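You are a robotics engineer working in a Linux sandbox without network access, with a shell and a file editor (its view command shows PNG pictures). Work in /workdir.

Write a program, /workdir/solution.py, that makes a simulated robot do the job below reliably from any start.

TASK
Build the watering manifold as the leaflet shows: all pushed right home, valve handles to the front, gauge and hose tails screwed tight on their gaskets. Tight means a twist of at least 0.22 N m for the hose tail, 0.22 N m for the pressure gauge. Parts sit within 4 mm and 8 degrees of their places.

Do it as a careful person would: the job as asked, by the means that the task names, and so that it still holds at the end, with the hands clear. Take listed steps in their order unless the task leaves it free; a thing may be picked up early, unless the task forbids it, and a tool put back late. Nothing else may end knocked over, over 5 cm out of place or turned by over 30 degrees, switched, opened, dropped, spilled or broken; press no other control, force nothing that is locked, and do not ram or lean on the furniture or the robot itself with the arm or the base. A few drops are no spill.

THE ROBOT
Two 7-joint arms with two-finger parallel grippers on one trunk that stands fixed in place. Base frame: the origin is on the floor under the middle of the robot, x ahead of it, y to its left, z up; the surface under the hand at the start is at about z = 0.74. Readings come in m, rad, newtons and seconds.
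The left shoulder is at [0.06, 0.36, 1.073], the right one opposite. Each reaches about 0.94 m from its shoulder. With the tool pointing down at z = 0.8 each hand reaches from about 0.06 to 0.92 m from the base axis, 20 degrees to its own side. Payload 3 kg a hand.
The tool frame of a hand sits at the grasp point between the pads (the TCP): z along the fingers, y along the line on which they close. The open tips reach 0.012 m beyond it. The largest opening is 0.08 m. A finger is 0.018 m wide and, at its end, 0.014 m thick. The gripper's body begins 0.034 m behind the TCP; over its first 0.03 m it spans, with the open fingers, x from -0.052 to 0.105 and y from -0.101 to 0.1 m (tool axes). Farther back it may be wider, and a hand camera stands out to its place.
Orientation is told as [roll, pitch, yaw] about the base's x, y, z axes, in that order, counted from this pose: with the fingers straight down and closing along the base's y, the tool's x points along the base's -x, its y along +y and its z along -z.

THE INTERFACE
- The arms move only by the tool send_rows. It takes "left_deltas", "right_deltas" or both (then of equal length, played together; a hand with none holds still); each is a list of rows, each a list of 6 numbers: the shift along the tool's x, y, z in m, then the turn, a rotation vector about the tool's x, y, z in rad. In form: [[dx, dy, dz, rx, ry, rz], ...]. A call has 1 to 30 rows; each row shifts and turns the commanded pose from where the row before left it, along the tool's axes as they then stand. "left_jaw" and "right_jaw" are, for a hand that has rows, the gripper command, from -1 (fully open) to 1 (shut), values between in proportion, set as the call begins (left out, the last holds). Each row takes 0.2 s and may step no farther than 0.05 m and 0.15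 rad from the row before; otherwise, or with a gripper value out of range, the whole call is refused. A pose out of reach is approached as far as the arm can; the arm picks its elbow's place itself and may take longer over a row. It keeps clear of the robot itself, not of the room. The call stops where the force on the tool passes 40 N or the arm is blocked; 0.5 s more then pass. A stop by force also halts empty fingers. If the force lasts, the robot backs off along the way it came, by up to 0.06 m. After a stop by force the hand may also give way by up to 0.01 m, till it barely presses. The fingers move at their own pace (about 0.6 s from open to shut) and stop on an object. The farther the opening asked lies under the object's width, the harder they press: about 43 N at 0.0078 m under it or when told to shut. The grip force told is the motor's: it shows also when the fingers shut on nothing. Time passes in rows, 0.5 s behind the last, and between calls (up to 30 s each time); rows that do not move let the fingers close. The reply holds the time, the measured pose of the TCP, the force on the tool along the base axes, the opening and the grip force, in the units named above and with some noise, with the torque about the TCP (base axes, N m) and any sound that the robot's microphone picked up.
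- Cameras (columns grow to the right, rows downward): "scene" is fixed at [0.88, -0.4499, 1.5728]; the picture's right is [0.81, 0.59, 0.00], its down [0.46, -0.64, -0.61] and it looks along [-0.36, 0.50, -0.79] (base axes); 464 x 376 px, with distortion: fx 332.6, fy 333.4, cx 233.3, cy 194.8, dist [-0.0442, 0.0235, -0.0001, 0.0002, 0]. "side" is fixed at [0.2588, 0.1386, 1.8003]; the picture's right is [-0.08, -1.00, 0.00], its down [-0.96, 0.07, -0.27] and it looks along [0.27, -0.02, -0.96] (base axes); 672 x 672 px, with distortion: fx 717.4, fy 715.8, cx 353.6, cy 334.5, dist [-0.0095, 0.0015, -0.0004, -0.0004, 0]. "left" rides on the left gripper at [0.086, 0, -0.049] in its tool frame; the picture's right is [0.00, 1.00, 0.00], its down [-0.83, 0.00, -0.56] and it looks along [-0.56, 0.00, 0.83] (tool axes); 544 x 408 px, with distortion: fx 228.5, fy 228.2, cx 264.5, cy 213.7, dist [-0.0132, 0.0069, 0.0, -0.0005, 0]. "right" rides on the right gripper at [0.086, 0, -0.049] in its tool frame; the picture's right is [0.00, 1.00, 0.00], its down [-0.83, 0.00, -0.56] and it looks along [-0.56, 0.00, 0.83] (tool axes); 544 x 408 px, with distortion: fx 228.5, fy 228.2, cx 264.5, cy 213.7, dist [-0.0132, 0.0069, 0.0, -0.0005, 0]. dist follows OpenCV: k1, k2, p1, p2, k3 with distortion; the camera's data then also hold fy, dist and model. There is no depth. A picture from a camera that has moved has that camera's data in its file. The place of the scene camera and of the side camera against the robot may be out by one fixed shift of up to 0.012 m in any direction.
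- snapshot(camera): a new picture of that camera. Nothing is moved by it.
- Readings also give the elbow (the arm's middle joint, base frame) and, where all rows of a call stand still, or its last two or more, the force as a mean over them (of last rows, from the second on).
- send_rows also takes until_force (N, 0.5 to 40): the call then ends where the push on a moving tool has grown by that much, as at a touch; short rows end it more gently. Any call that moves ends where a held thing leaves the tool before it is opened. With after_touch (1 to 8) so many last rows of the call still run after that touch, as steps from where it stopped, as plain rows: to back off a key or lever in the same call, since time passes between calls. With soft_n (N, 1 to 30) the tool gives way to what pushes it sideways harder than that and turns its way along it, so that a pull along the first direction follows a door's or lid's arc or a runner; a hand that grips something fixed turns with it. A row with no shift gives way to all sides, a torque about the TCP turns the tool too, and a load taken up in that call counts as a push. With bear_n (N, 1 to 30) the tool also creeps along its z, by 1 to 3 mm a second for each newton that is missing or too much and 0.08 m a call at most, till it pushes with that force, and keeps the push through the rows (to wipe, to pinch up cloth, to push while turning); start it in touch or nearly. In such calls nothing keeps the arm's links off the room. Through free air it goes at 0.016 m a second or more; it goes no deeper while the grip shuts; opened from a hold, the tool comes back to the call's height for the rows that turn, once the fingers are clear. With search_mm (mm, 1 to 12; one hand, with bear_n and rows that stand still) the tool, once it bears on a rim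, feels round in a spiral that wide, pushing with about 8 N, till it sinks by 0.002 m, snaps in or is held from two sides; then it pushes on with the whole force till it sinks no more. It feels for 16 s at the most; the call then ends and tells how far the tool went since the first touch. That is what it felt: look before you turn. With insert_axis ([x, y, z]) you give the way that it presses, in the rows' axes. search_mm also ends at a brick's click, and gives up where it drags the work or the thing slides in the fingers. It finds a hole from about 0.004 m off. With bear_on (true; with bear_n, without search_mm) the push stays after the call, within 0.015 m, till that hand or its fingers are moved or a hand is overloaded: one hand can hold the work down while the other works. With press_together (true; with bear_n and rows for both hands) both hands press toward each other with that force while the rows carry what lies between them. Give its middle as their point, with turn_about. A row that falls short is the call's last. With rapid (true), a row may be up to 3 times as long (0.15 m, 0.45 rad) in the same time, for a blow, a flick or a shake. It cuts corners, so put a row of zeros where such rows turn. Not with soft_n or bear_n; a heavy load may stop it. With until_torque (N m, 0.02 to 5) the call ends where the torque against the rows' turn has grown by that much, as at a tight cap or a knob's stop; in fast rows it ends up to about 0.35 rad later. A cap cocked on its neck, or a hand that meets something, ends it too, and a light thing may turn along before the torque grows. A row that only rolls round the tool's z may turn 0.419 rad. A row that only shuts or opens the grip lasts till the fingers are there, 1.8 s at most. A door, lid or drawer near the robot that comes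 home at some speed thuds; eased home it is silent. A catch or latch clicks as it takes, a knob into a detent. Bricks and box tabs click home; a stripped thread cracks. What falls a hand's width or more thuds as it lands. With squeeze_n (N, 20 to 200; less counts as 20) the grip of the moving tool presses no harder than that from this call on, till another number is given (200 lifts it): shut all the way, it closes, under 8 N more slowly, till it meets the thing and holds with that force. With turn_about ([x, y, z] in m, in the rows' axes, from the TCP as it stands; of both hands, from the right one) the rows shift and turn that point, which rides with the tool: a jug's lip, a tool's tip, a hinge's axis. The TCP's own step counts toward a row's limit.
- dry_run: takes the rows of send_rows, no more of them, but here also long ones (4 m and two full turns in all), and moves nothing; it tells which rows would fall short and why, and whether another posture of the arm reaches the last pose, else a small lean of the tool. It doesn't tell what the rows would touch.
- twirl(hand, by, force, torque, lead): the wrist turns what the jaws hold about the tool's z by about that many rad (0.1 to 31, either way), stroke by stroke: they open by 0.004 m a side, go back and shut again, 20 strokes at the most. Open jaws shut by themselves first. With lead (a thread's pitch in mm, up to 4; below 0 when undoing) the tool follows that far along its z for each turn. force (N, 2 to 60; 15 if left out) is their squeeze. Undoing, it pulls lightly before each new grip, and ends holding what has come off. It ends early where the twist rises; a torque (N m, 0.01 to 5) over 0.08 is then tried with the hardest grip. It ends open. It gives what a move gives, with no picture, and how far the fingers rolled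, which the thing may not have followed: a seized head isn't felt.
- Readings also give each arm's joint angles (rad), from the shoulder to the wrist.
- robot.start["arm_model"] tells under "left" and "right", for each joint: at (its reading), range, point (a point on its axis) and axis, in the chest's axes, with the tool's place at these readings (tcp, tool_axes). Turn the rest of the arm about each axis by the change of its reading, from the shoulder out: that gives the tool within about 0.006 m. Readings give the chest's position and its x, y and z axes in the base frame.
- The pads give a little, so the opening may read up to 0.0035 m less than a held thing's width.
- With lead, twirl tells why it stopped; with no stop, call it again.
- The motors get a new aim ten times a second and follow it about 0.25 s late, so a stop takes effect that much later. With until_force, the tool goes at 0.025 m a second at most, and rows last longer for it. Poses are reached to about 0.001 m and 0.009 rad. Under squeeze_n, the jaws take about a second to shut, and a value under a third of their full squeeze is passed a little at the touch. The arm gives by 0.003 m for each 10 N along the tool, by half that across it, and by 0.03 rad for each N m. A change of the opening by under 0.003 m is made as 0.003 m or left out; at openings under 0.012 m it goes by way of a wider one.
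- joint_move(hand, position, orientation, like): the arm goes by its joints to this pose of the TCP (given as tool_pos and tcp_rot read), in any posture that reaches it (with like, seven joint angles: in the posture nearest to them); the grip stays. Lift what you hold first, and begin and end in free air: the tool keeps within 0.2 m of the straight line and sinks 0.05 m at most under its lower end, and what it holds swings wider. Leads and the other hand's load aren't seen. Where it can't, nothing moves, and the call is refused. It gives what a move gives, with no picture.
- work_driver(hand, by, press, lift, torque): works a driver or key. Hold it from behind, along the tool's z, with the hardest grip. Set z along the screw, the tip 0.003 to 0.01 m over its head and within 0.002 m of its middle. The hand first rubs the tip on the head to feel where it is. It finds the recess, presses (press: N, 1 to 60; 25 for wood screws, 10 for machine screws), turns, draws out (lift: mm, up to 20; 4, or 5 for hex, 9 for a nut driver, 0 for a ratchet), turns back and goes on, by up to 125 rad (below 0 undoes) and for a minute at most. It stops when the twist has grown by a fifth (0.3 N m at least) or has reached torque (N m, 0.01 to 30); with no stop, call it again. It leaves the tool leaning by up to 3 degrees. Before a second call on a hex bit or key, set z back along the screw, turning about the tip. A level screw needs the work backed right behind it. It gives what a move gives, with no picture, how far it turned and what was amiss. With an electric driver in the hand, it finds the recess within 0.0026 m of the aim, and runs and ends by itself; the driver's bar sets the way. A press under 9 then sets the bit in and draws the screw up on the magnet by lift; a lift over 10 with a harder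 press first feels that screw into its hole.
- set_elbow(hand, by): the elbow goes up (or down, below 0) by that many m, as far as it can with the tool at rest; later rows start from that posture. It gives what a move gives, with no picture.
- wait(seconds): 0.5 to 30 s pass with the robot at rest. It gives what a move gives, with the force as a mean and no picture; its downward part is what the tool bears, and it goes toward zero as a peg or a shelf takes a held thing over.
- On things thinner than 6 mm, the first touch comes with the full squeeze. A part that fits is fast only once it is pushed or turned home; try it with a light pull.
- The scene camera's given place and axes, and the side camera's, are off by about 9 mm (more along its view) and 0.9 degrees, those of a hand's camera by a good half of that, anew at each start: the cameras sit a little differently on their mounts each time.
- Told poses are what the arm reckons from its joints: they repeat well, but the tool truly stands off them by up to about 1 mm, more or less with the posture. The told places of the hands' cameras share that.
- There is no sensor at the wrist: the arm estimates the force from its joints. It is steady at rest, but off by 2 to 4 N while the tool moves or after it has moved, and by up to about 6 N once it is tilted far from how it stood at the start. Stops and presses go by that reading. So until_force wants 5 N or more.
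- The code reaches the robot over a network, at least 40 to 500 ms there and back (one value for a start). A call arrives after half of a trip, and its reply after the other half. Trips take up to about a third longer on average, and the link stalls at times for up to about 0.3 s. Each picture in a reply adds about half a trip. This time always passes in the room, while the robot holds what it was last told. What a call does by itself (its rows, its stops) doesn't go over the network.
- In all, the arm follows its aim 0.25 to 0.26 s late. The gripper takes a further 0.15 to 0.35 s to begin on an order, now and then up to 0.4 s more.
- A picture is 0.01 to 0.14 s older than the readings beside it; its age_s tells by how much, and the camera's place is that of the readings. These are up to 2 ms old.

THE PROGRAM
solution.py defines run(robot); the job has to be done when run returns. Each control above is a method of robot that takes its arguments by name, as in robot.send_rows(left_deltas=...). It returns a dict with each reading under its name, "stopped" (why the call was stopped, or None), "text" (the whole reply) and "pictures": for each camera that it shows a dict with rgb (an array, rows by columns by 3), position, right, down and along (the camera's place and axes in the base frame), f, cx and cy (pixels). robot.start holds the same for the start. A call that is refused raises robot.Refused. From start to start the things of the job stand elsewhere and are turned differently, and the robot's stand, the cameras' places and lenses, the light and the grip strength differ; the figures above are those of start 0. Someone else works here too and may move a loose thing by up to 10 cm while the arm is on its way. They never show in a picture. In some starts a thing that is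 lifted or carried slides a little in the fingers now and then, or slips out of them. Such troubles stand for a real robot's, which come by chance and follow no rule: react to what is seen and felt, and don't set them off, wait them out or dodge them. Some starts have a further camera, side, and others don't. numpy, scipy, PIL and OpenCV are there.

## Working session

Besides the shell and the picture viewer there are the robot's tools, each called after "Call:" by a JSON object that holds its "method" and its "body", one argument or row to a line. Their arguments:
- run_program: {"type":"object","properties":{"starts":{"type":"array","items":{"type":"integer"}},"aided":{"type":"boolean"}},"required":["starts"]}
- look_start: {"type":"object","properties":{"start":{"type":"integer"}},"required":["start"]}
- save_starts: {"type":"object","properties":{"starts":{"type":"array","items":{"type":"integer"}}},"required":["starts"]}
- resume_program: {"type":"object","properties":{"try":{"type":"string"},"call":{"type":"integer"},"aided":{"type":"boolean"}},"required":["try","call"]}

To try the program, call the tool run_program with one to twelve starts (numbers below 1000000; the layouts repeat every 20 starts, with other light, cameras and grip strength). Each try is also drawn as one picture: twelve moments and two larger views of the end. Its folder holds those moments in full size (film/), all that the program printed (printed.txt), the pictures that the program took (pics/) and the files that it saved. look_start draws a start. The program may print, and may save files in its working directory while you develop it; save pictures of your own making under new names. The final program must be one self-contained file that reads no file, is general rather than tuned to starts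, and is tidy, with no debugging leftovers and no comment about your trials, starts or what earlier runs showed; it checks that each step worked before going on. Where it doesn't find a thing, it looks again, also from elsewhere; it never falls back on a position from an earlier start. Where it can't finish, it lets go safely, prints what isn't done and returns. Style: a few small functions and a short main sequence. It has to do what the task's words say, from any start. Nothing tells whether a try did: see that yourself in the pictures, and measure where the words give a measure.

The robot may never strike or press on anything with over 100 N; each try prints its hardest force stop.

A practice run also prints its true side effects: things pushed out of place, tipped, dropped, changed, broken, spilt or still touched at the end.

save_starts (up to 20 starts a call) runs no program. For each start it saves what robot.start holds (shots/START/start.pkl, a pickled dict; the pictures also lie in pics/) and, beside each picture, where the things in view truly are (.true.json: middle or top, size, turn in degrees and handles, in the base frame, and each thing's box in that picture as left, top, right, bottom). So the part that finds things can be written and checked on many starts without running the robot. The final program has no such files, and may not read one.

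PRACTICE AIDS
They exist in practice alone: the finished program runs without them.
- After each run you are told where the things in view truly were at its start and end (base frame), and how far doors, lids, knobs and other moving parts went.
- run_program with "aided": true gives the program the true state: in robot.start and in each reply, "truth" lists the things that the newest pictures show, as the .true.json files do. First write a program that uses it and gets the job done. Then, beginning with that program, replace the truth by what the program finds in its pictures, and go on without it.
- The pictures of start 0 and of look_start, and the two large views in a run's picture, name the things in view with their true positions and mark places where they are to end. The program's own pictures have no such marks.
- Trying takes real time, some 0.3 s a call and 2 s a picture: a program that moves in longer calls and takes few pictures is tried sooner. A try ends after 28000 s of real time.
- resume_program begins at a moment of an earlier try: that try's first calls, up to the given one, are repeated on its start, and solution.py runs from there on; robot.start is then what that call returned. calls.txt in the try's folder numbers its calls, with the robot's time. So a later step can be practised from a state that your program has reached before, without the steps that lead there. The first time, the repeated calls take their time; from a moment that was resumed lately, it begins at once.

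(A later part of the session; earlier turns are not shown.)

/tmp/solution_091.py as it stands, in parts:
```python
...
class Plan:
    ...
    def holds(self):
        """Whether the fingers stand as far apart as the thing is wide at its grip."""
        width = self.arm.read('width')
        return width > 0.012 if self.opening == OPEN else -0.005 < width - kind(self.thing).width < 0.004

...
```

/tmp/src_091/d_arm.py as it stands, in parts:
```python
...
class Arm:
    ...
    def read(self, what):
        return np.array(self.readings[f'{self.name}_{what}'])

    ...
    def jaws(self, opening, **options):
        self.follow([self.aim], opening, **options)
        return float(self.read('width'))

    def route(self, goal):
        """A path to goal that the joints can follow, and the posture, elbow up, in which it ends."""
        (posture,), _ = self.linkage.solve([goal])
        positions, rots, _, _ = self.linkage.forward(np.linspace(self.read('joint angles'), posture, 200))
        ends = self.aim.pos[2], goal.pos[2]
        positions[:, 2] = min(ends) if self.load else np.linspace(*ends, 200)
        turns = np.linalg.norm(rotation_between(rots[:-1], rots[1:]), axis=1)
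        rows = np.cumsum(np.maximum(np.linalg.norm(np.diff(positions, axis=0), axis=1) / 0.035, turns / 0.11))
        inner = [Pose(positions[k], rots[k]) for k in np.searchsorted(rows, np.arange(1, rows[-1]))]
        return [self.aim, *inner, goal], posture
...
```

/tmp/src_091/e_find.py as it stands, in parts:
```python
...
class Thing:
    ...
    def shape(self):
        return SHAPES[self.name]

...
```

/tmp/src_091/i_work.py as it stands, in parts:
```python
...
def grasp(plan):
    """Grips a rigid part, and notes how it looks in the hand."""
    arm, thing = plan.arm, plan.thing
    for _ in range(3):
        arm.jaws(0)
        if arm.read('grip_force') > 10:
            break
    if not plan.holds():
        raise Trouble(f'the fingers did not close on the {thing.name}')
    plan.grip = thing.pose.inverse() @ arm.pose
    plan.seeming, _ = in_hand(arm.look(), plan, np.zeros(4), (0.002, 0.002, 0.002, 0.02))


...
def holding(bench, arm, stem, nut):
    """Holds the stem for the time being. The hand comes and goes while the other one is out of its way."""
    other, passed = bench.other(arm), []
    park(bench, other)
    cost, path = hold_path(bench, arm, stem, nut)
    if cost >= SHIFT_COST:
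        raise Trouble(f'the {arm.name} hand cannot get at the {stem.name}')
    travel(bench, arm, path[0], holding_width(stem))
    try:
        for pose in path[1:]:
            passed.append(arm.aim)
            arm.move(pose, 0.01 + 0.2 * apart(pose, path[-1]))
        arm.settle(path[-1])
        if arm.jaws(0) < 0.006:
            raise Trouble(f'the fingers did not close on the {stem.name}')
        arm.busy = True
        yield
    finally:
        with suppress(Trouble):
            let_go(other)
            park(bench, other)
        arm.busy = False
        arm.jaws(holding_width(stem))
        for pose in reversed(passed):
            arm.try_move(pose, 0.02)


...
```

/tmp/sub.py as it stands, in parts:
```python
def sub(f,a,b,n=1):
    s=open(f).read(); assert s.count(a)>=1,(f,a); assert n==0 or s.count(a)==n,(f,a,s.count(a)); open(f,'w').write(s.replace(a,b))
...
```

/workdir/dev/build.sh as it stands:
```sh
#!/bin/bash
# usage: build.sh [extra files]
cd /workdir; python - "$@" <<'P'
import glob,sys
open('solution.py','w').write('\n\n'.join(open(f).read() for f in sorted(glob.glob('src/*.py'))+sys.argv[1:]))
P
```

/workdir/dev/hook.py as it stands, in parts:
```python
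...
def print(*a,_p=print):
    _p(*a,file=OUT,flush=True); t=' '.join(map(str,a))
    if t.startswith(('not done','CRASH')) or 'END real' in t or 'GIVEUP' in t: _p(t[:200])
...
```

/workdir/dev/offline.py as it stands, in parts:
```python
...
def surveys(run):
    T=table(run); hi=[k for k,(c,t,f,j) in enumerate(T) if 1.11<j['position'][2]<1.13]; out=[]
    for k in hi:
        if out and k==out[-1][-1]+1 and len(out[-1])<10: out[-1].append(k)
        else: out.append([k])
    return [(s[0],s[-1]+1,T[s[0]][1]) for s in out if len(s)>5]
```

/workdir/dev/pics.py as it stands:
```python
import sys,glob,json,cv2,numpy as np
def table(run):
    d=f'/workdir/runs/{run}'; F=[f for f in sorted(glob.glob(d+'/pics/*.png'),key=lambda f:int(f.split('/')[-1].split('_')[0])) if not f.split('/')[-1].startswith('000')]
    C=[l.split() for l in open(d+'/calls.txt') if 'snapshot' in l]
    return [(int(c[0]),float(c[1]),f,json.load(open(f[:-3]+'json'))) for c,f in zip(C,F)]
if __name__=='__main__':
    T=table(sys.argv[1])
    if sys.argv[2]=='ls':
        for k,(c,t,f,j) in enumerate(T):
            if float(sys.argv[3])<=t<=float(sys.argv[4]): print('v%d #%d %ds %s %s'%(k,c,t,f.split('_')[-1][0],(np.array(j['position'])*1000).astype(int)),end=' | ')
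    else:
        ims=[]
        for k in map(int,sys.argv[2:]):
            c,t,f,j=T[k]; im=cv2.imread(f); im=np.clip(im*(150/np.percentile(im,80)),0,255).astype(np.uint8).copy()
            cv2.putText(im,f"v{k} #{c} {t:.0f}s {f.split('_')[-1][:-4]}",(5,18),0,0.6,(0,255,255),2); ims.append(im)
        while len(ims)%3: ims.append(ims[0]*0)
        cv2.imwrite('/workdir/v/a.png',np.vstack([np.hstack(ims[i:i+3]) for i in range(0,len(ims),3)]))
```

View /workdir/v/a.png

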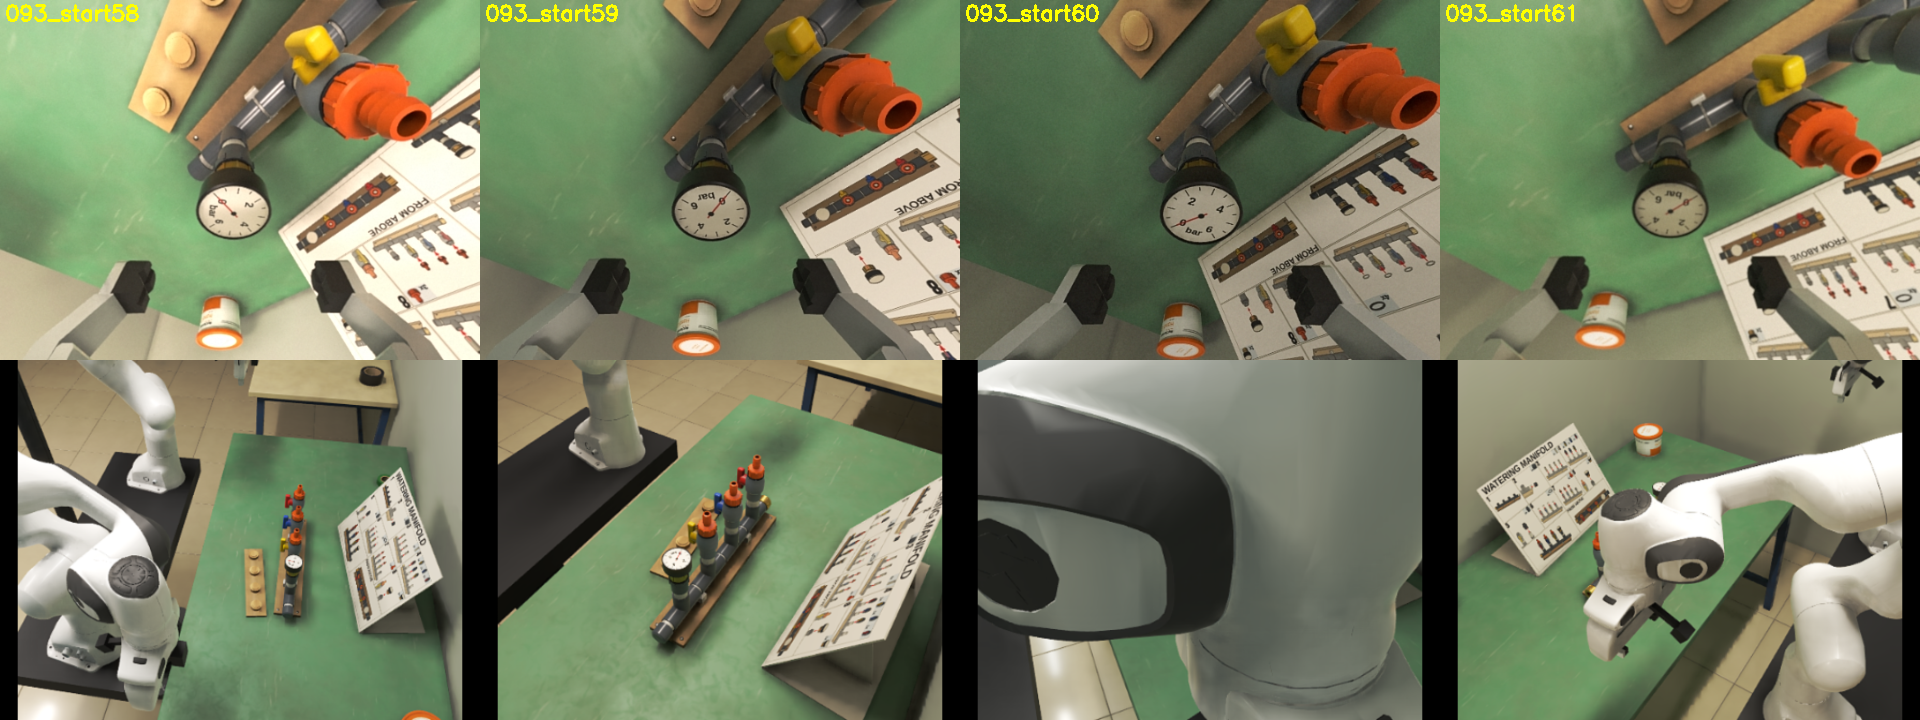

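```bash
cd /workdir; cat > /tmp/t2.py <<'EOF'
exec(open('/workdir/dev/offline.py').read())
for run,lo,hi in (('093_start58',1250,1750),('093_start60',1500,2000),('093_start61',100,520)):
    print(run,surveys(run))
    T=table(run)
    print('; '.join('%d %ds %s %s'%(k,T[k][1],T[k][2].split('_')[-1][0],np.round(T[k][3]['position'],2)) for k in range(len(T)) if lo<T[k][1]<hi and not 1.11<T[k][3]['position'][2]<1.13))
EOF
PYTHONPATH=$PYTHONPATH:dev timeout 560 python /tmp/t2.py 2>&1 | tail -50; grep -v -E "^[0-9]+ [0-9.]+ s [a-z_]+$" runs/093_start61/calls.txt | head
```

```text
093_start58 [(0, 10, 5.8), (48, 58, 386.1), (68, 78, 585.7), (82, 92, 679.5)]
117 1301s r [0.51 0.08 1.04]; 118 1307s r [0.51 0.08 0.98]; 119 1499s r [0.51 0.08 1.02]; 120 1514s l [ 0.27 -0.04  0.87]; 121 1521s l [ 0.27 -0.04  0.81]; 122 1529s l [0.51 0.11 1.01]; 123 1589s r [ 0.51 -0.01  1.04]; 124 1595s r [ 0.51 -0.01  0.98]
093_start60 [(0, 10, 6.2), (58, 68, 455.5), (71, 81, 527.9), (86, 96, 644.8), (101, 111, 747.1)]
140 1647s r [0.56 0.09 1.02]; 141 1665s l [ 0.39 -0.21  0.87]; 142 1671s l [ 0.39 -0.22  0.81]; 143 1679s l [0.56 0.11 1.01]; 144 1722s r [ 0.55 -0.01  1.04]; 145 1727s r [ 0.56 -0.01  0.98]; 146 1884s r [ 0.56 -0.01  1.02]; 147 1899s l [ 0.46 -0.14  0.89]; 148 1906s l [ 0.46 -0.14  0.84]; 149 1913s l [0.55 0.   1.01]; 150 1946s l [0.56 0.02 1.04]; 151 1952s l [0.56 0.02 0.98]
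093_start61 [(0, 10, 5.6), (39, 49, 313.3), (65, 75, 524.1), (77, 87, 621.7), (100, 110, 830.4), (146, 156, 1762.5)]
19 108s r [ 0.58 -0.15  0.89]; 20 114s r [ 0.58 -0.15  0.83]; 21 133s r [ 0.46 -0.09  0.92]; 22 139s r [ 0.47 -0.09  0.86]; 23 151s r [ 0.67 -0.21  0.77]; 24 175s r [ 0.67 -0.16  0.82]; 25 185s l [0.45 0.34 0.91]; 26 191s l [0.46 0.34 0.85]; 27 197s l [0.58 0.29 0.96]; 28 217s l [0.58 0.29 0.95]; 29 220s l [0.68 0.33 0.91]; 30 226s l [0.68 0.33 0.85]; 31 232s l [0.58 0.22 0.95]; 32 248s l [0.59 0.22 0.95]; 33 260s r [0.37 0.2  0.91]; 34 265s r [0.37 0.2  0.85]; 35 272s r [0.6  0.06 0.96]; 36 286s r [0.59 0.06 0.92]; 37 305s l [0.6  0.16 1.  ]; 38 309s l [0.6  0.05 1.  ]; 49 377s r [0.37 0.2  0.91]; 50 382s r [0.37 0.2  0.85]; 51 389s r [0.59 0.06 0.95]; 52 402s r [0.59 0.06 0.95]; 53 416s l [0.52 0.37 0.91]; 54 422s l [0.52 0.37 0.85]; 55 430s l [0.59 0.05 0.95]; 56 445s l [0.59 0.05 0.95]; 57 449s l [0.73 0.45 0.9 ]; 58 455s l [0.73 0.45 0.84]; 59 462s l [0.58 0.27 0.99]; 60 481s l [0.58 0.27 0.99]; 61 485s l [0.51 0.44 0.9 ]; 62 491s l [0.51 0.44 0.84]; 63 516s l [0.6  0.25 1.04]
```

```bash
cd /workdir; python dev/pics.py 093_start58 117 119 123 >/dev/null; cp v/a.png v/b1.png; python dev/pics.py 093_start60 145 146 149 >/dev/null; cp v/a.png v/b2.png; python dev/pics.py 093_start61 33 34 35 36 37 38 >/dev/null; python -c "
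import cv2,numpy as np
I=[cv2.imread(f'v/{n}.png') for n in ('b1','b2','a')]; w=max(i.shape[1] for i in I)
cv2.imwrite('v/c.png',np.vstack([np.pad(i,((0,0),(0,w-i.shape[1]),(0,0))) for i in I]))"; grep -n "" runs/093_start61/calls.txt | awk -F'[: ]' '$3>270 && $3<305' | cut -d: -f2 | tr '\n' ';'
```

```text
141 271.4 s send_rows;142 272.4 s send_rows;143 272.6 s snapshot;144 275.5 s send_rows;145 276.4 s send_rows;146 277.3 s send_rows;147 279.6 s send_rows;148 282.6 s send_rows;149 283.9 s send_rows;150 285.8 s send_rows;151 286.0 s snapshot;152 287.7 s send_rows;153 289.6 s send_rows;154 290.6 s send_rows;155 291.9 s send_rows;156 293.8 s send_rows;157 294.9 s send_rows;158 300.6 s send_rows;
```

View /workdir/v/c.png

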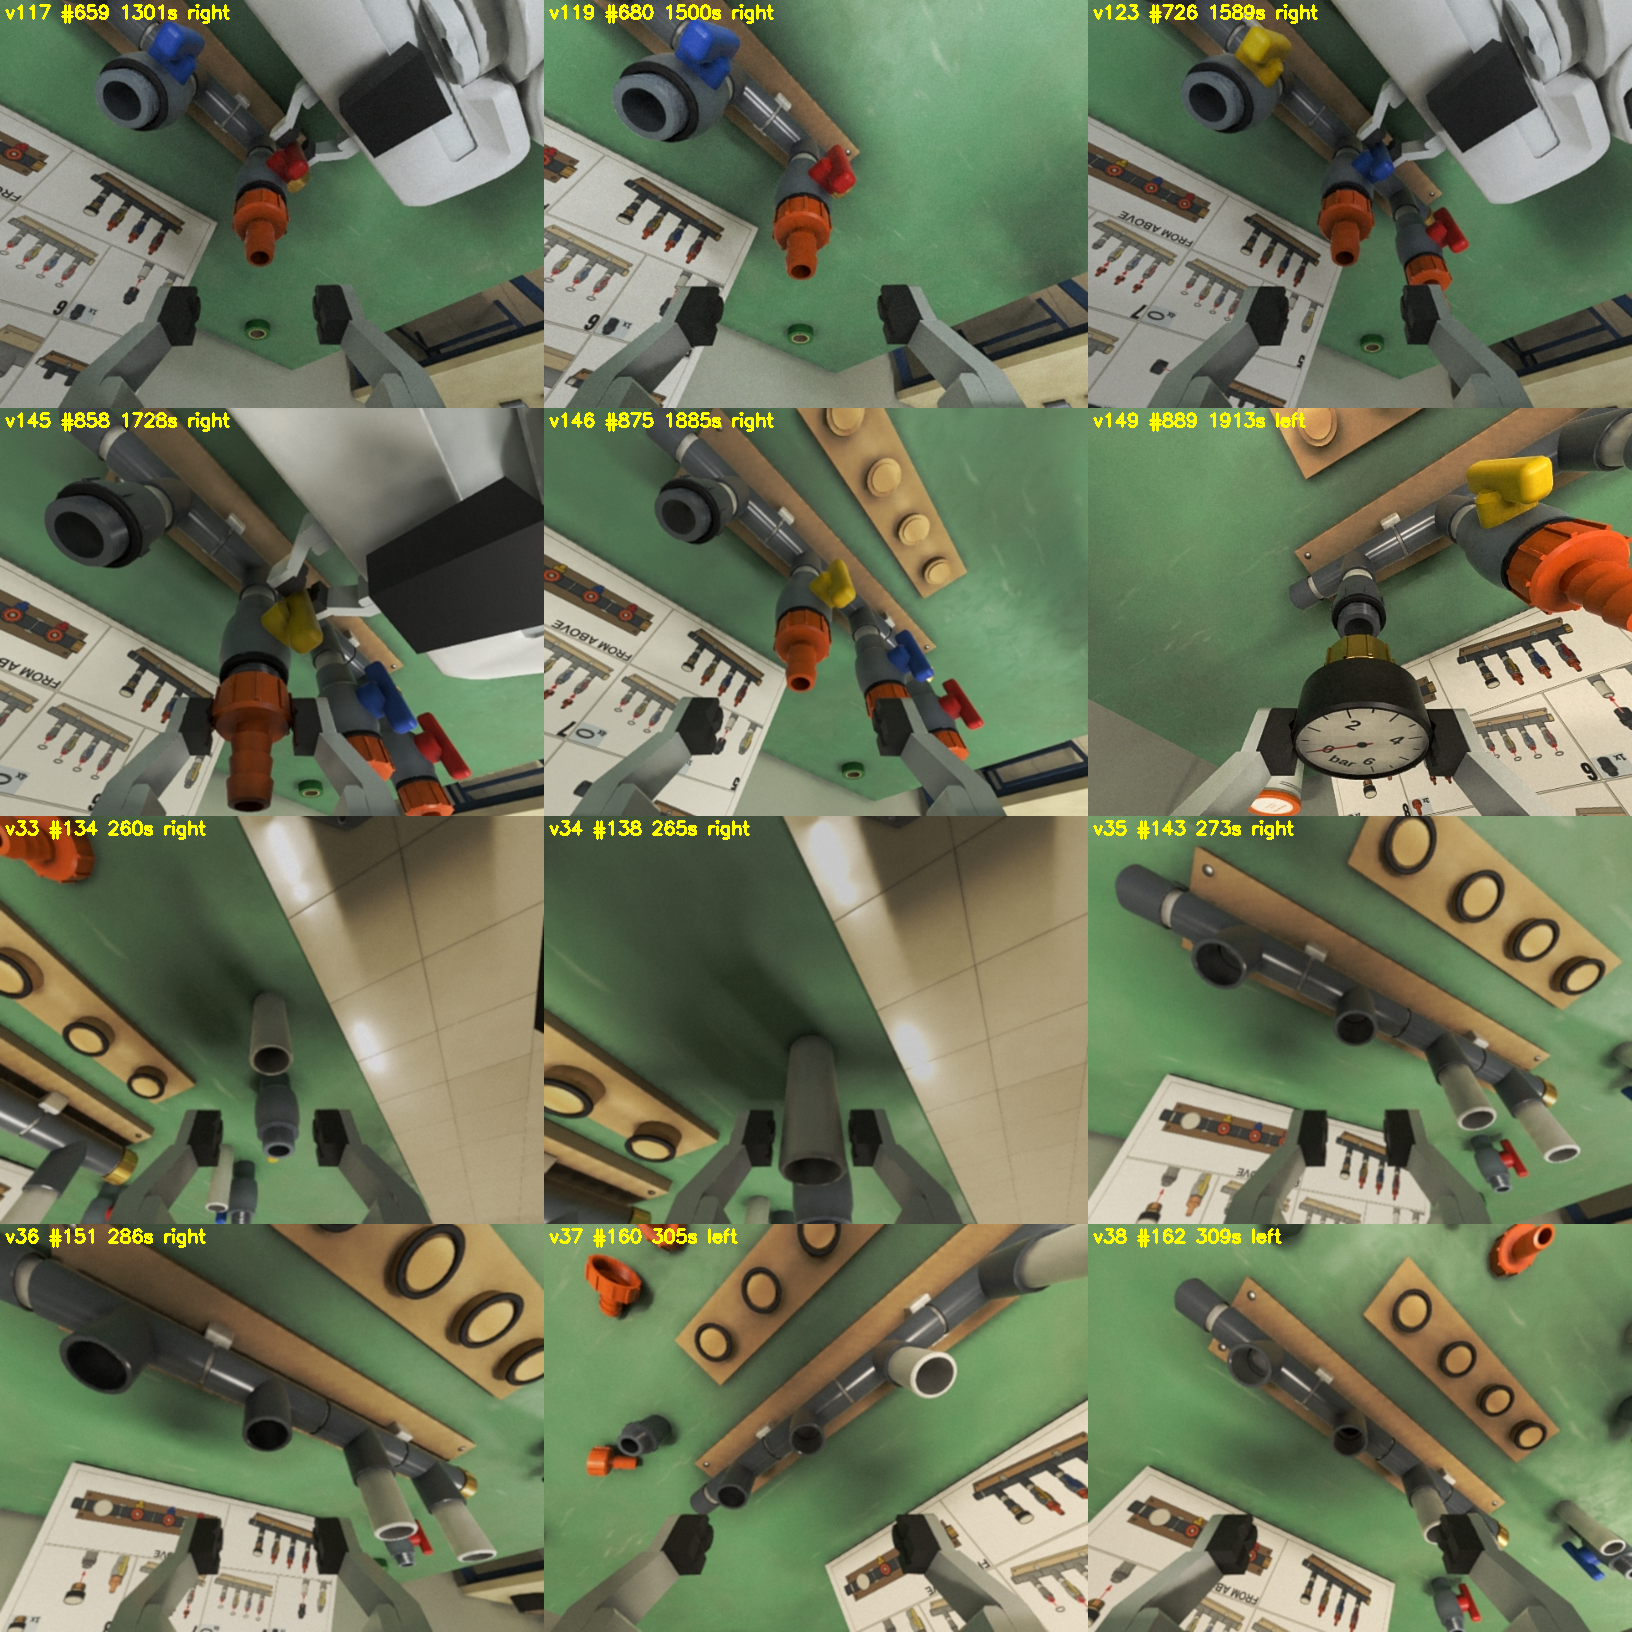

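```bash
cd /workdir; sed -n '134,143p' runs/093_start61/calls.txt | tr '\n' ';'; cat > solution.py <<'EOF'
def run(robot):
    r = robot.start
    print(r['text'][:900])
    r = robot.wait(seconds=2)
    print(r['right_width'], r['right_grip_force'])
    r = robot.send_rows(right_deltas=[[0] * 6], right_jaw=1)
    print(r['right_width'], r['right_grip_force'])
EOF
```

```text
134 260.1 s snapshot;135 261.3 s send_rows;136 264.0 s send_rows;137 265.1 s send_rows;138 265.4 s snapshot;139 267.2 s send_rows;140 268.2 s send_rows;141 271.4 s send_rows;142 272.4 s send_rows;143 272.6 s snapshot;
```

Call:
{"method": "resume_program", "body": {
  "try": "093_start61",
  "call": 142
}}

```text
start 61: the program ran to its end; ended at 277 s after 2 calls; force stops 1, the hardest at 40 N; side effects: none; picture: runs/094_start61/film.png
truly, at the start (base frame, m): white riser middle [0.579, 0.435, 0.775], turned 105.0 degrees; red outlet valve middle [0.803, 0.438, 0.778], turned -119.0 degrees; black gasket middle [0.554, 0.276, 0.761], turned -90.0 degrees; white riser middle [0.756, 0.289, 0.775], turned -179.0 degrees; blue outlet valve middle [0.592, 0.489, 0.778], turned 92.0 degrees; black gasket middle [0.554, 0.211, 0.761], turned -90.0 degrees; white riser middle [0.412, 0.27, 0.775], turned -59.0 degrees; yellow outlet valve middle [0.458, 0.36, 0.778], turned 144.0 degrees; black gasket middle [0.554, 0.146, 0.761], turned -90.0 degrees; white riser middle [0.539, 0.358, 0.775], turned -54.0 degrees; threaded adaptor middle [0.569, -0.05, 0.765], turned -144.0 degrees; black gasket middle [0.555, 0.081, 0.761], turned -90.0 degrees; grey stop end middle [0.458, -0.097, 0.754], turned 175.0 degrees; hose tail middle [0.464, 0.116, 0.761], turned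 -121.0 degrees; hose tail middle [0.467, 0.042, 0.754], turned -85.0 degrees; hose tail middle [0.564, -0.121, 0.754], turned 31.0 degrees
truly, at the end (base frame, m): white riser middle [0.579, 0.435, 0.775], turned 105.0 degrees; red outlet valve middle [0.803, 0.438, 0.778], turned -119.0 degrees; black gasket middle [0.554, 0.276, 0.761], turned -90.0 degrees; white riser middle [0.668, 0.197, 0.83], turned -165.0 degrees; blue outlet valve middle [0.592, 0.489, 0.778], turned 92.0 degrees; black gasket middle [0.554, 0.211, 0.761], turned -90.0 degrees; white riser middle [0.414, 0.269, 0.775], turned -60.0 degrees; yellow outlet valve middle [0.458, 0.36, 0.778], turned 144.0 degrees; black gasket middle [0.554, 0.146, 0.761], turned -90.0 degrees; white riser middle [0.668, 0.293, 0.83], turned -69.0 degrees; threaded adaptor middle [0.569, -0.05, 0.765], turned -144.0 degrees; black gasket middle [0.555, 0.081, 0.761], turned -90.0 degrees; grey stop end middle [0.668, -0.058, 0.776], turned 0.0 degrees; hose tail middle [0.464, 0.116, 0.761], turned -121.0 degrees; hose tail middle [0.467, 0.042, 0.754], turned -85.0 degrees; hose tail middle [0.564, -0.121, 0.754], turned 31.0 degrees
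t: 272.4
left_tool_pos: [0.3309, 0.5602, 1.0804]
left_tcp_rot: [0.004, -0.002, -0.007]
left_wrist_force: [0.2, -0.3, 0.0]
left_torque: [-0.05, 0.06, 0.09]
left_width: 0.0416
left_grip_force: 0.1
left_joint angles: [-0.576, -0.684, -0.054, 2.679, -0.04, 1.143, -0.607]
left_elbow: [-0.0561, 0.2901, 1.37]
right_tool_pos: [0.6686, 0.1019, 0.9069]
right_tcp_rot: [0.005, -0.002, 0.52]
right_wrist_force: [0.0, 0.7, -0.2]
right_torque: [-0.17, -0.06, 0.13]
right_width: 0.0255
right_grip_force: 0.2
right_joint angles: [0.497, 0.888, 0.236, 1.159, -0.199, 1.112, 0.215]
right_elbow: [0.311, -0.2022, 1.2101]
right joints allow a turn about the tool's z of: [2.094, -4.014]
chest position: [0.0001, 0.0001, 1.0729]
chest axes: [[1.0, 0.0, 0.0], [0.0, 1.0, 0.0], [0.0, 0.0, 1.0]]
stops so far: 1, the hardest at 40 N
0.0255 0.1
0.0 22.8
```

```bash
cd /workdir; dev/build.sh; cmp solution.py /tmp/solution_091.py && echo restored
```

```text
restored
```

```bash
cd /workdir; cat > solution.py <<'EOF'
def run(robot):
    def show(r):
        print(r['t'], r['right_tool_pos'], r['right_wrist_force'], r['right_width'], r['right_grip_force'], r['stopped'], r.get('stops so far'))
    show(robot.start)
    robot.snapshot(camera='right')
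    show(robot.send_rows(right_deltas=[[0, 0, -0.004, 0, 0, 0]] * 5))
    show(robot.wait(seconds=1))
EOF
```

```text
(no output)
```

Call:
{"method": "resume_program", "body": {
  "try": "093_start61",
  "call": 137
}}

```text
start 61: the program ran to its end; ended at 269 s after 3 calls; force stops 1, the hardest at 40 N; side effects: mf pipe is still touched; picture: runs/095_start61/film.png
truly, at the start (base frame, m): white riser middle [0.579, 0.435, 0.775], turned 105.0 degrees; red outlet valve middle [0.803, 0.438, 0.778], turned -119.0 degrees; black gasket middle [0.554, 0.276, 0.761], turned -90.0 degrees; white riser middle [0.756, 0.289, 0.775], turned -179.0 degrees; blue outlet valve middle [0.592, 0.489, 0.778], turned 92.0 degrees; black gasket middle [0.554, 0.211, 0.761], turned -90.0 degrees; white riser middle [0.412, 0.27, 0.775], turned -59.0 degrees; yellow outlet valve middle [0.458, 0.36, 0.778], turned 144.0 degrees; black gasket middle [0.554, 0.146, 0.761], turned -90.0 degrees; white riser middle [0.539, 0.358, 0.775], turned -54.0 degrees; threaded adaptor middle [0.569, -0.05, 0.765], turned -144.0 degrees; black gasket middle [0.555, 0.081, 0.761], turned -90.0 degrees; grey stop end middle [0.458, -0.097, 0.754], turned 175.0 degrees; hose tail middle [0.464, 0.116, 0.761], turned -121.0 degrees; hose tail middle [0.467, 0.042, 0.754], turned -85.0 degrees; hose tail middle [0.564, -0.121, 0.754], turned 31.0 degrees
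truly, at the end (base frame, m): white riser middle [0.579, 0.435, 0.775], turned 105.0 degrees; red outlet valve middle [0.803, 0.438, 0.778], turned -119.0 degrees; black gasket middle [0.554, 0.276, 0.761], turned -90.0 degrees; white riser middle [0.668, 0.197, 0.83], turned -165.0 degrees; blue outlet valve middle [0.592, 0.489, 0.778], turned 92.0 degrees; black gasket middle [0.554, 0.211, 0.761], turned -90.0 degrees; white riser middle [0.414, 0.27, 0.775], turned -60.0 degrees; yellow outlet valve middle [0.458, 0.36, 0.778], turned 144.0 degrees; black gasket middle [0.554, 0.146, 0.761], turned -90.0 degrees; white riser middle [0.668, 0.293, 0.83], turned -69.0 degrees; threaded adaptor middle [0.569, -0.05, 0.765], turned -144.0 degrees; black gasket middle [0.555, 0.081, 0.761], turned -90.0 degrees; grey stop end middle [0.668, -0.058, 0.776], turned 0.0 degrees; hose tail middle [0.464, 0.116, 0.761], turned -121.0 degrees; hose tail middle [0.467, 0.042, 0.754], turned -85.0 degrees; hose tail middle [0.564, -0.121, 0.754], turned 31.0 degrees
265.1 [0.4144, 0.2709, 0.7988] [0.1, 0.3, 1.3] 0.0255 30.2 stopped in row 1 (right hand): the force on the tool passed its limit at 40 N (the readings are from after the stop); the commanded pose is now the measured one 1, the hardest at 40 N
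267.2 [0.4144, 0.2709, 0.8188] [0.3, -0.8, -0.4] 0.0255 0.5 None 1, the hardest at 40 N
268.9 [0.4143, 0.2709, 0.8186] [0.4, -0.8, -0.5] 0.0255 0.2 None 1, the hardest at 40 N
```

```bash
cd /workdir; dev/build.sh; cmp solution.py /tmp/solution_091.py && echo restored
```

```text
restored
```

```bash
cd /workdir/src; python - <<'EOF'
exec(open('/tmp/sub.py').read())
sub('d_arm.py','''        return float(self.read('width'))

    def route''','''        return float(self.read('width'))

    def shut(self):
        """Closes the fingers till they press. A stop by force halts them too soon."""
        for _ in range(3):
            width = self.jaws(0)
            if self.read('grip_force') > 10 and not self.readings['stopped']:
                break
        return width

    def route''')
sub('i_work.py','''    for _ in range(3):
        arm.jaws(0)
        if arm.read('grip_force') > 10:
            break
    if not plan.holds():''','''    arm.shut()
    if not plan.holds():''')
sub('i_work.py','if arm.jaws(0) < 0.006:','if arm.shut() < 0.006:')
EOF
cd ..; dev/build.sh; diff solution.py /tmp/solution_091.py; cat src/a_head.py src/b_shapes.py
```

```text
523,530d522
<     def shut(self):
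<         """Closes the fingers till they press. A stop by force halts them too soon."""
<         for _ in range(3):
<             width = self.jaws(0)
<             if self.read('grip_force') > 10 and not self.readings['stopped']:
<                 break
<         return width
< 
1281c1273,1276
<     arm.shut()
---
>     for _ in range(3):
>         arm.jaws(0)
>         if arm.read('grip_force') > 10:
>             break
1553c1548
<         if arm.shut() < 0.006:
---
>         if arm.jaws(0) < 0.006:
"""Builds the watering manifold with two arms, guided by the two hand cameras."""
import itertools
from collections import Counter
from contextlib import contextmanager, suppress
from dataclasses import dataclass, replace

import cv2
import numpy as np
from scipy.ndimage import distance_transform_edt, map_coordinates
from scipy.optimize import least_squares
from scipy.spatial import cKDTree
from scipy.spatial.transform import Rotation

TABLE = 0.74
X, Y, UP = np.eye(3)
deg = np.radians


class Trouble(Exception):
    """A step did not work."""


def turn(vector):
    return Rotation.from_rotvec(vector).as_matrix()


def unit(vectors):
    return vectors / (np.linalg.norm(vectors, axis=-1, keepdims=True) + 1e-12)


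def wrap(angle):
    return (angle + np.pi) % (2 * np.pi) - np.pi


@dataclass(eq=False)
class Pose:
    pos: np.ndarray
    rot: np.ndarray

    def __matmul__(self, other):
        """Chains two poses, or carries points from this frame into its parent."""
        if isinstance(other, Pose):
            return Pose(self @ other.pos, self.rot @ other.rot)
        return np.asarray(other) @ self.rot.T + self.pos

    def inverse(self):
        return Pose(-self.pos @ self.rot, self.rot.T)

    def moved(self, shift):
        return Pose(self.pos + shift, self.rot)

    def raised(self, level):
        """The pose, lifted to that height if it is lower."""
        return self.moved(UP * max(level - self.pos[2], 0))

    @property
    def axis(self):
        return self.rot[:, 2]

    @property
    def tilt(self):
        return np.arccos(np.clip(self.rot[2, 2], -1, 1))

    @property
    def yaw(self):
        return np.arctan2(self.rot[1, 0], self.rot[0, 0])


def frame(x=0.0, y=0.0, z=0.0, yaw=0.0, pitch=0.0):
    return Pose(np.array([x, y, z]), turn(UP * yaw) @ turn(Y * pitch))
# ---------------------------------------------------------------- shapes of the parts

class Turned:
    """A turned solid, given by its section: (radius, height) corners in mm, anticlockwise."""
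    CELL, MARGIN, SIDES = 0.00025, 0.02, 32

    def __init__(self, colour, section, place=frame()):
        self.colour, self.place = colour, place
        self.section = np.array(section) / 1000
        self.low = self.section[:, 1].min() - self.MARGIN
        cells = (self.section - [0, self.low]) / self.CELL
        solid = np.zeros((cells.max(0) + self.MARGIN / self.CELL).astype(int)[::-1], np.uint8)
        cv2.fillPoly(solid, [np.round(cells).astype(np.int32)], 1)
        outside, inside = distance_transform_edt(1 - solid), distance_transform_edt(solid)
        self.depth = (outside - np.maximum(inside - 1, 0)) * self.CELL
        reach, top = self.section.max(0)
        self.corners = place @ list(itertools.product((-reach, reach), (-reach, reach), (self.low + self.MARGIN, top)))

    def distance(self, points):
        p = self.place.inverse() @ points
        cells = np.stack([p[..., 2] - self.low, np.hypot(p[..., 0], p[..., 1])]) / self.CELL
        return map_coordinates(self.depth, cells, order=0, mode='nearest')

    def edges(self):
        """Rows of point, direction, the normals of the two faces that meet there, and sharpness."""
        def spun(vector, shift=0.0):
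            angle = (np.arange(self.SIDES) + shift) * 2 * np.pi / self.SIDES
            return np.c_[vector[0] * np.cos(angle), vector[0] * np.sin(angle), np.full(self.SIDES, vector[1])]

        steps = np.roll(self.section, -1, 0) - self.section
        normals = unit(steps[:, ::-1] * [1, -1])
        rows = []
        for corner, step, normal, before in zip(self.section, steps, normals, np.roll(normals, 1, 0)):
            if corner[0] > 0 and before[0] * normal[1] > before[1] * normal[0]:
                rows.append((spun(corner), spun([1, 0], self.SIDES / 4), spun(before), spun(normal),
                             before @ normal < 0.6))
            count = int(abs(step[1]) / 0.003) if corner[0] > 0 else 0
            for part in (np.arange(count) + 0.5) / max(count, 1):
                rows.append((spun(corner + part * step), spun(unit(step)), spun(normal, -0.5), spun(normal, 0.5), 0))
        rot = self.place.rot.T
        return np.vstack([np.c_[self.place @ p, t @ rot, a @ rot, b @ rot, np.full(self.SIDES, sharp)]
                          for p, t, a, b, sharp in rows])


class Slab:
    """A box between two corners in mm."""

    def __init__(self, colour, low, high):
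        self.colour, self.corners = colour, np.array([low, high]) / 1000

    def distance(self, points):
        beyond = np.maximum(self.corners[0] - points, points - self.corners[1])
        return np.linalg.norm(np.maximum(beyond, 0), axis=-1) + np.minimum(beyond.max(-1), 0)

    def edges(self):
        rows, middle, half = [], self.corners.mean(0), np.ptp(self.corners, axis=0) / 2
        for along, first, second in ((X, Y, UP), (X, -Y, UP), (Y, X, UP), (Y, -X, UP)):
            for step in np.arange(0.003 - half @ along, half @ along, 0.005):
                rows.append(np.r_[middle + half * (first + second) + step * along, along, first, second, 1])
        return np.array(rows)


class Shape:
    """Coloured pieces, with their edges and with sample points inside, on and around them."""

    def __init__(self, *pieces):
        self.pieces = pieces
        self.edges = np.vstack([piece.edges() for piece in pieces])
        corners = np.vstack([piece.corners for piece in pieces])
        spans = zip(corners.min(0) - 0.012, corners.max(0) + 0.012)
        grid = np.stack(np.meshgrid(*[np.arange(a, b, 0.003) for a, b in spans]), -1)
        grid += np.random.default_rng(0).uniform(-0.0015, 0.0015, grid.shape)
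        depth = self.distance(grid)
        beside = np.minimum.accumulate(depth, axis=2) > 0.005

        def some(chosen, count):
            return np.random.default_rng(0).permutation(grid[chosen])[:count]

        inner, hues = (depth < -0.0005) & (depth > -0.008), self.colours(grid)
        self.inside = np.vstack([some(inner & (hues == hue), 90) for hue in np.unique(hues[inner])])
        self.around, self.skin = some(beside & (depth < 0.01), 150), some((depth < 0.0002) & (depth > -0.002), 1500)

    def colours(self, points):
        """The paint of the piece that is nearest to each point."""
        nearest = np.argmin([piece.distance(points) for piece in self.pieces], axis=0)
        return np.array([HUES[piece.colour] for piece in self.pieces])[nearest]

    def distance(self, points):
        return np.min([piece.distance(points) for piece in self.pieces], axis=0)

    def contour(self, eye):
        """Points and directions of the outline and the creases that are seen from eye."""
        sight = unit(eye - self.edges[:, :3])
        first, second = [(self.edges[:, k:k + 3] * sight).sum(1) > 0 for k in (6, 9)]
        shown = (first != second) | (first & (self.edges[:, 12] > 0))
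        edges, sight = self.edges[shown], sight[shown]
        rays = edges[:, None, :3] + sight[:, None] * np.geomspace(0.0005, 0.08, 24)[:, None]
        edges = edges[self.distance(rays).min(1) > -0.0005]
        return edges[:, :3], edges[:, 3:6]


def tube(colour, radius, low, high, bore=0.0, place=frame()):
    mouth = [(bore, high), (bore, high - 2), (0, high - 2)] if bore else [(0, high)]
    return Turned(colour, [(0, low), (radius, low), (radius, high), *mouth], place)


def valve(colour):
    body = [(0, 0), (15.7, 0), (15.7, 15), (19.2, 24), (20.5, 31), (20.7, 44), (19.5, 52), (17.8, 62), (13, 62),
            (13, 76), (8.8, 76), (8.8, 74), (0, 74)]
    return Shape(Turned('grey', body), tube(colour, 11.3, 18, 30.5, place=frame(z=0.0375, pitch=deg(90))),
                 tube(colour, 5.8, 13.5, 65, place=frame(x=0.0355)))


# Log colour of each paint against the table's: the two ends of its run of (red/green, blue/green),
# the spread beside that run, and the range of its lightness.
PAINTS = {
    'table': ((-0.12, -0.09), (0.07, 0.045), 0.035, (-1.5, 0.8)),
    'white': ((0.19, 0.1), (0.29, 0.24), 0.035, (-0.7, 1.5)),
    'grey': ((0.08, 0.17), (0.24, 0.33), 0.04, (-1.1, 0.3)),
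    'black': ((0.15, 0.15), (0.4, 0.05), 0.12, (-3.0, -1.4)),
    'wood': ((0.44, 0.0), (0.52, -0.19), 0.045, (-0.8, 0.8)),
    'orange': ((0.95, -0.2), (1.2, -1.0), 0.11, (-1.4, 0.6)),
    'red': ((1.1, 0.12), (1.8, 0.05), 0.11, (-1.4, 0.6)),
    'yellow': ((0.46, -0.38), (0.45, -2.4), 0.08, (-1.4, 0.6)),
    'blue': ((-0.05, 0.6), (-0.33, 0.95), 0.11, (-1.4, 0.6)),
}
HUES = {name: k for k, name in enumerate(PAINTS)}
VALVES = ('red valve', 'blue valve', 'yellow valve')
SOCKETS = (0.1425, 0.0475, -0.0475, -0.1425)  # along the manifold, from the brass end
PEGS = [frame(y=y, z=0.0207) for y in (0.0975, 0.0325, -0.0325, -0.0975)]
PIPE = frame(z=0.036, yaw=deg(90), pitch=deg(90))
SHAPES = {
    'manifold': Shape(tube('grey', 15.7, -189, 190, place=PIPE), tube('white', 13, -216, -189, place=PIPE),
                      tube('yellow', 17.6, 190, 210.5, place=PIPE), Slab('wood', (-40, -199.5, 0), (40, 199.5, 11.7)),
                      *[tube('grey', 15.7, 36, 82.5, 13.1, frame(y=y)) for y in SOCKETS]),
    'peg strip': Shape(Slab('wood', (-30, -130, 0), (30, 130, 8)),
                       *[tube('wood', radius, -12.7, top, place=peg)
                         for peg in PEGS for radius, top in ((12.3, 1), (16.3, -1.8))]),
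    'stop end': Shape(Turned('grey', [(13.2, 0), (15.8, 0), (15.8, 24.5), (14, 27.5), (0, 27.5), (0, 24), (13.2, 24)])),
    'riser': Shape(tube('white', 13, 0, 70, 10.4)),
    'red valve': valve('red'),
    'blue valve': valve('blue'),
    'yellow valve': valve('yellow'),
    'adaptor': Shape(tube('grey', 15.7, 0, 22), tube('grey', 17.8, 22, 36), tube('grey', 13, 36, 50, 8.8)),
    'gasket': Shape(Turned('black', [(15 + 2.4 * np.cos(a), 2 * np.sin(a)) for a in np.arange(8) * np.pi / 4])),
    'hose tail': Shape(Turned('orange', [(13.7, 0), (16.8, 0), (16.8, 15), (7.8, 15), (7.9, 36), (7.1, 42.6),
                                         (4.6, 42.6), (4.6, 12), (13.7, 12)])),
    'gauge': Shape(tube('yellow', 16.8, 0, 16), tube('black', 24.9, 23.5, 43.7), tube('white', 22.7, 40, 44)),
}
# Tilt and roll, in degrees, of the parts that have fallen over.
LYING = {'end': [(90, 0), (180, 0)], 'riser': [(90, 0)], 'valve': [(90, 70), (90, 0), (90, -70)],
         'adaptor': [(90, 0), (180, 0)], 'gasket': [(18, 0), (35, 0), (60, 0), (90, 0)], 'tail': [(112, 0)],
         'gauge': [(70, 0), (180, 0)]}
```

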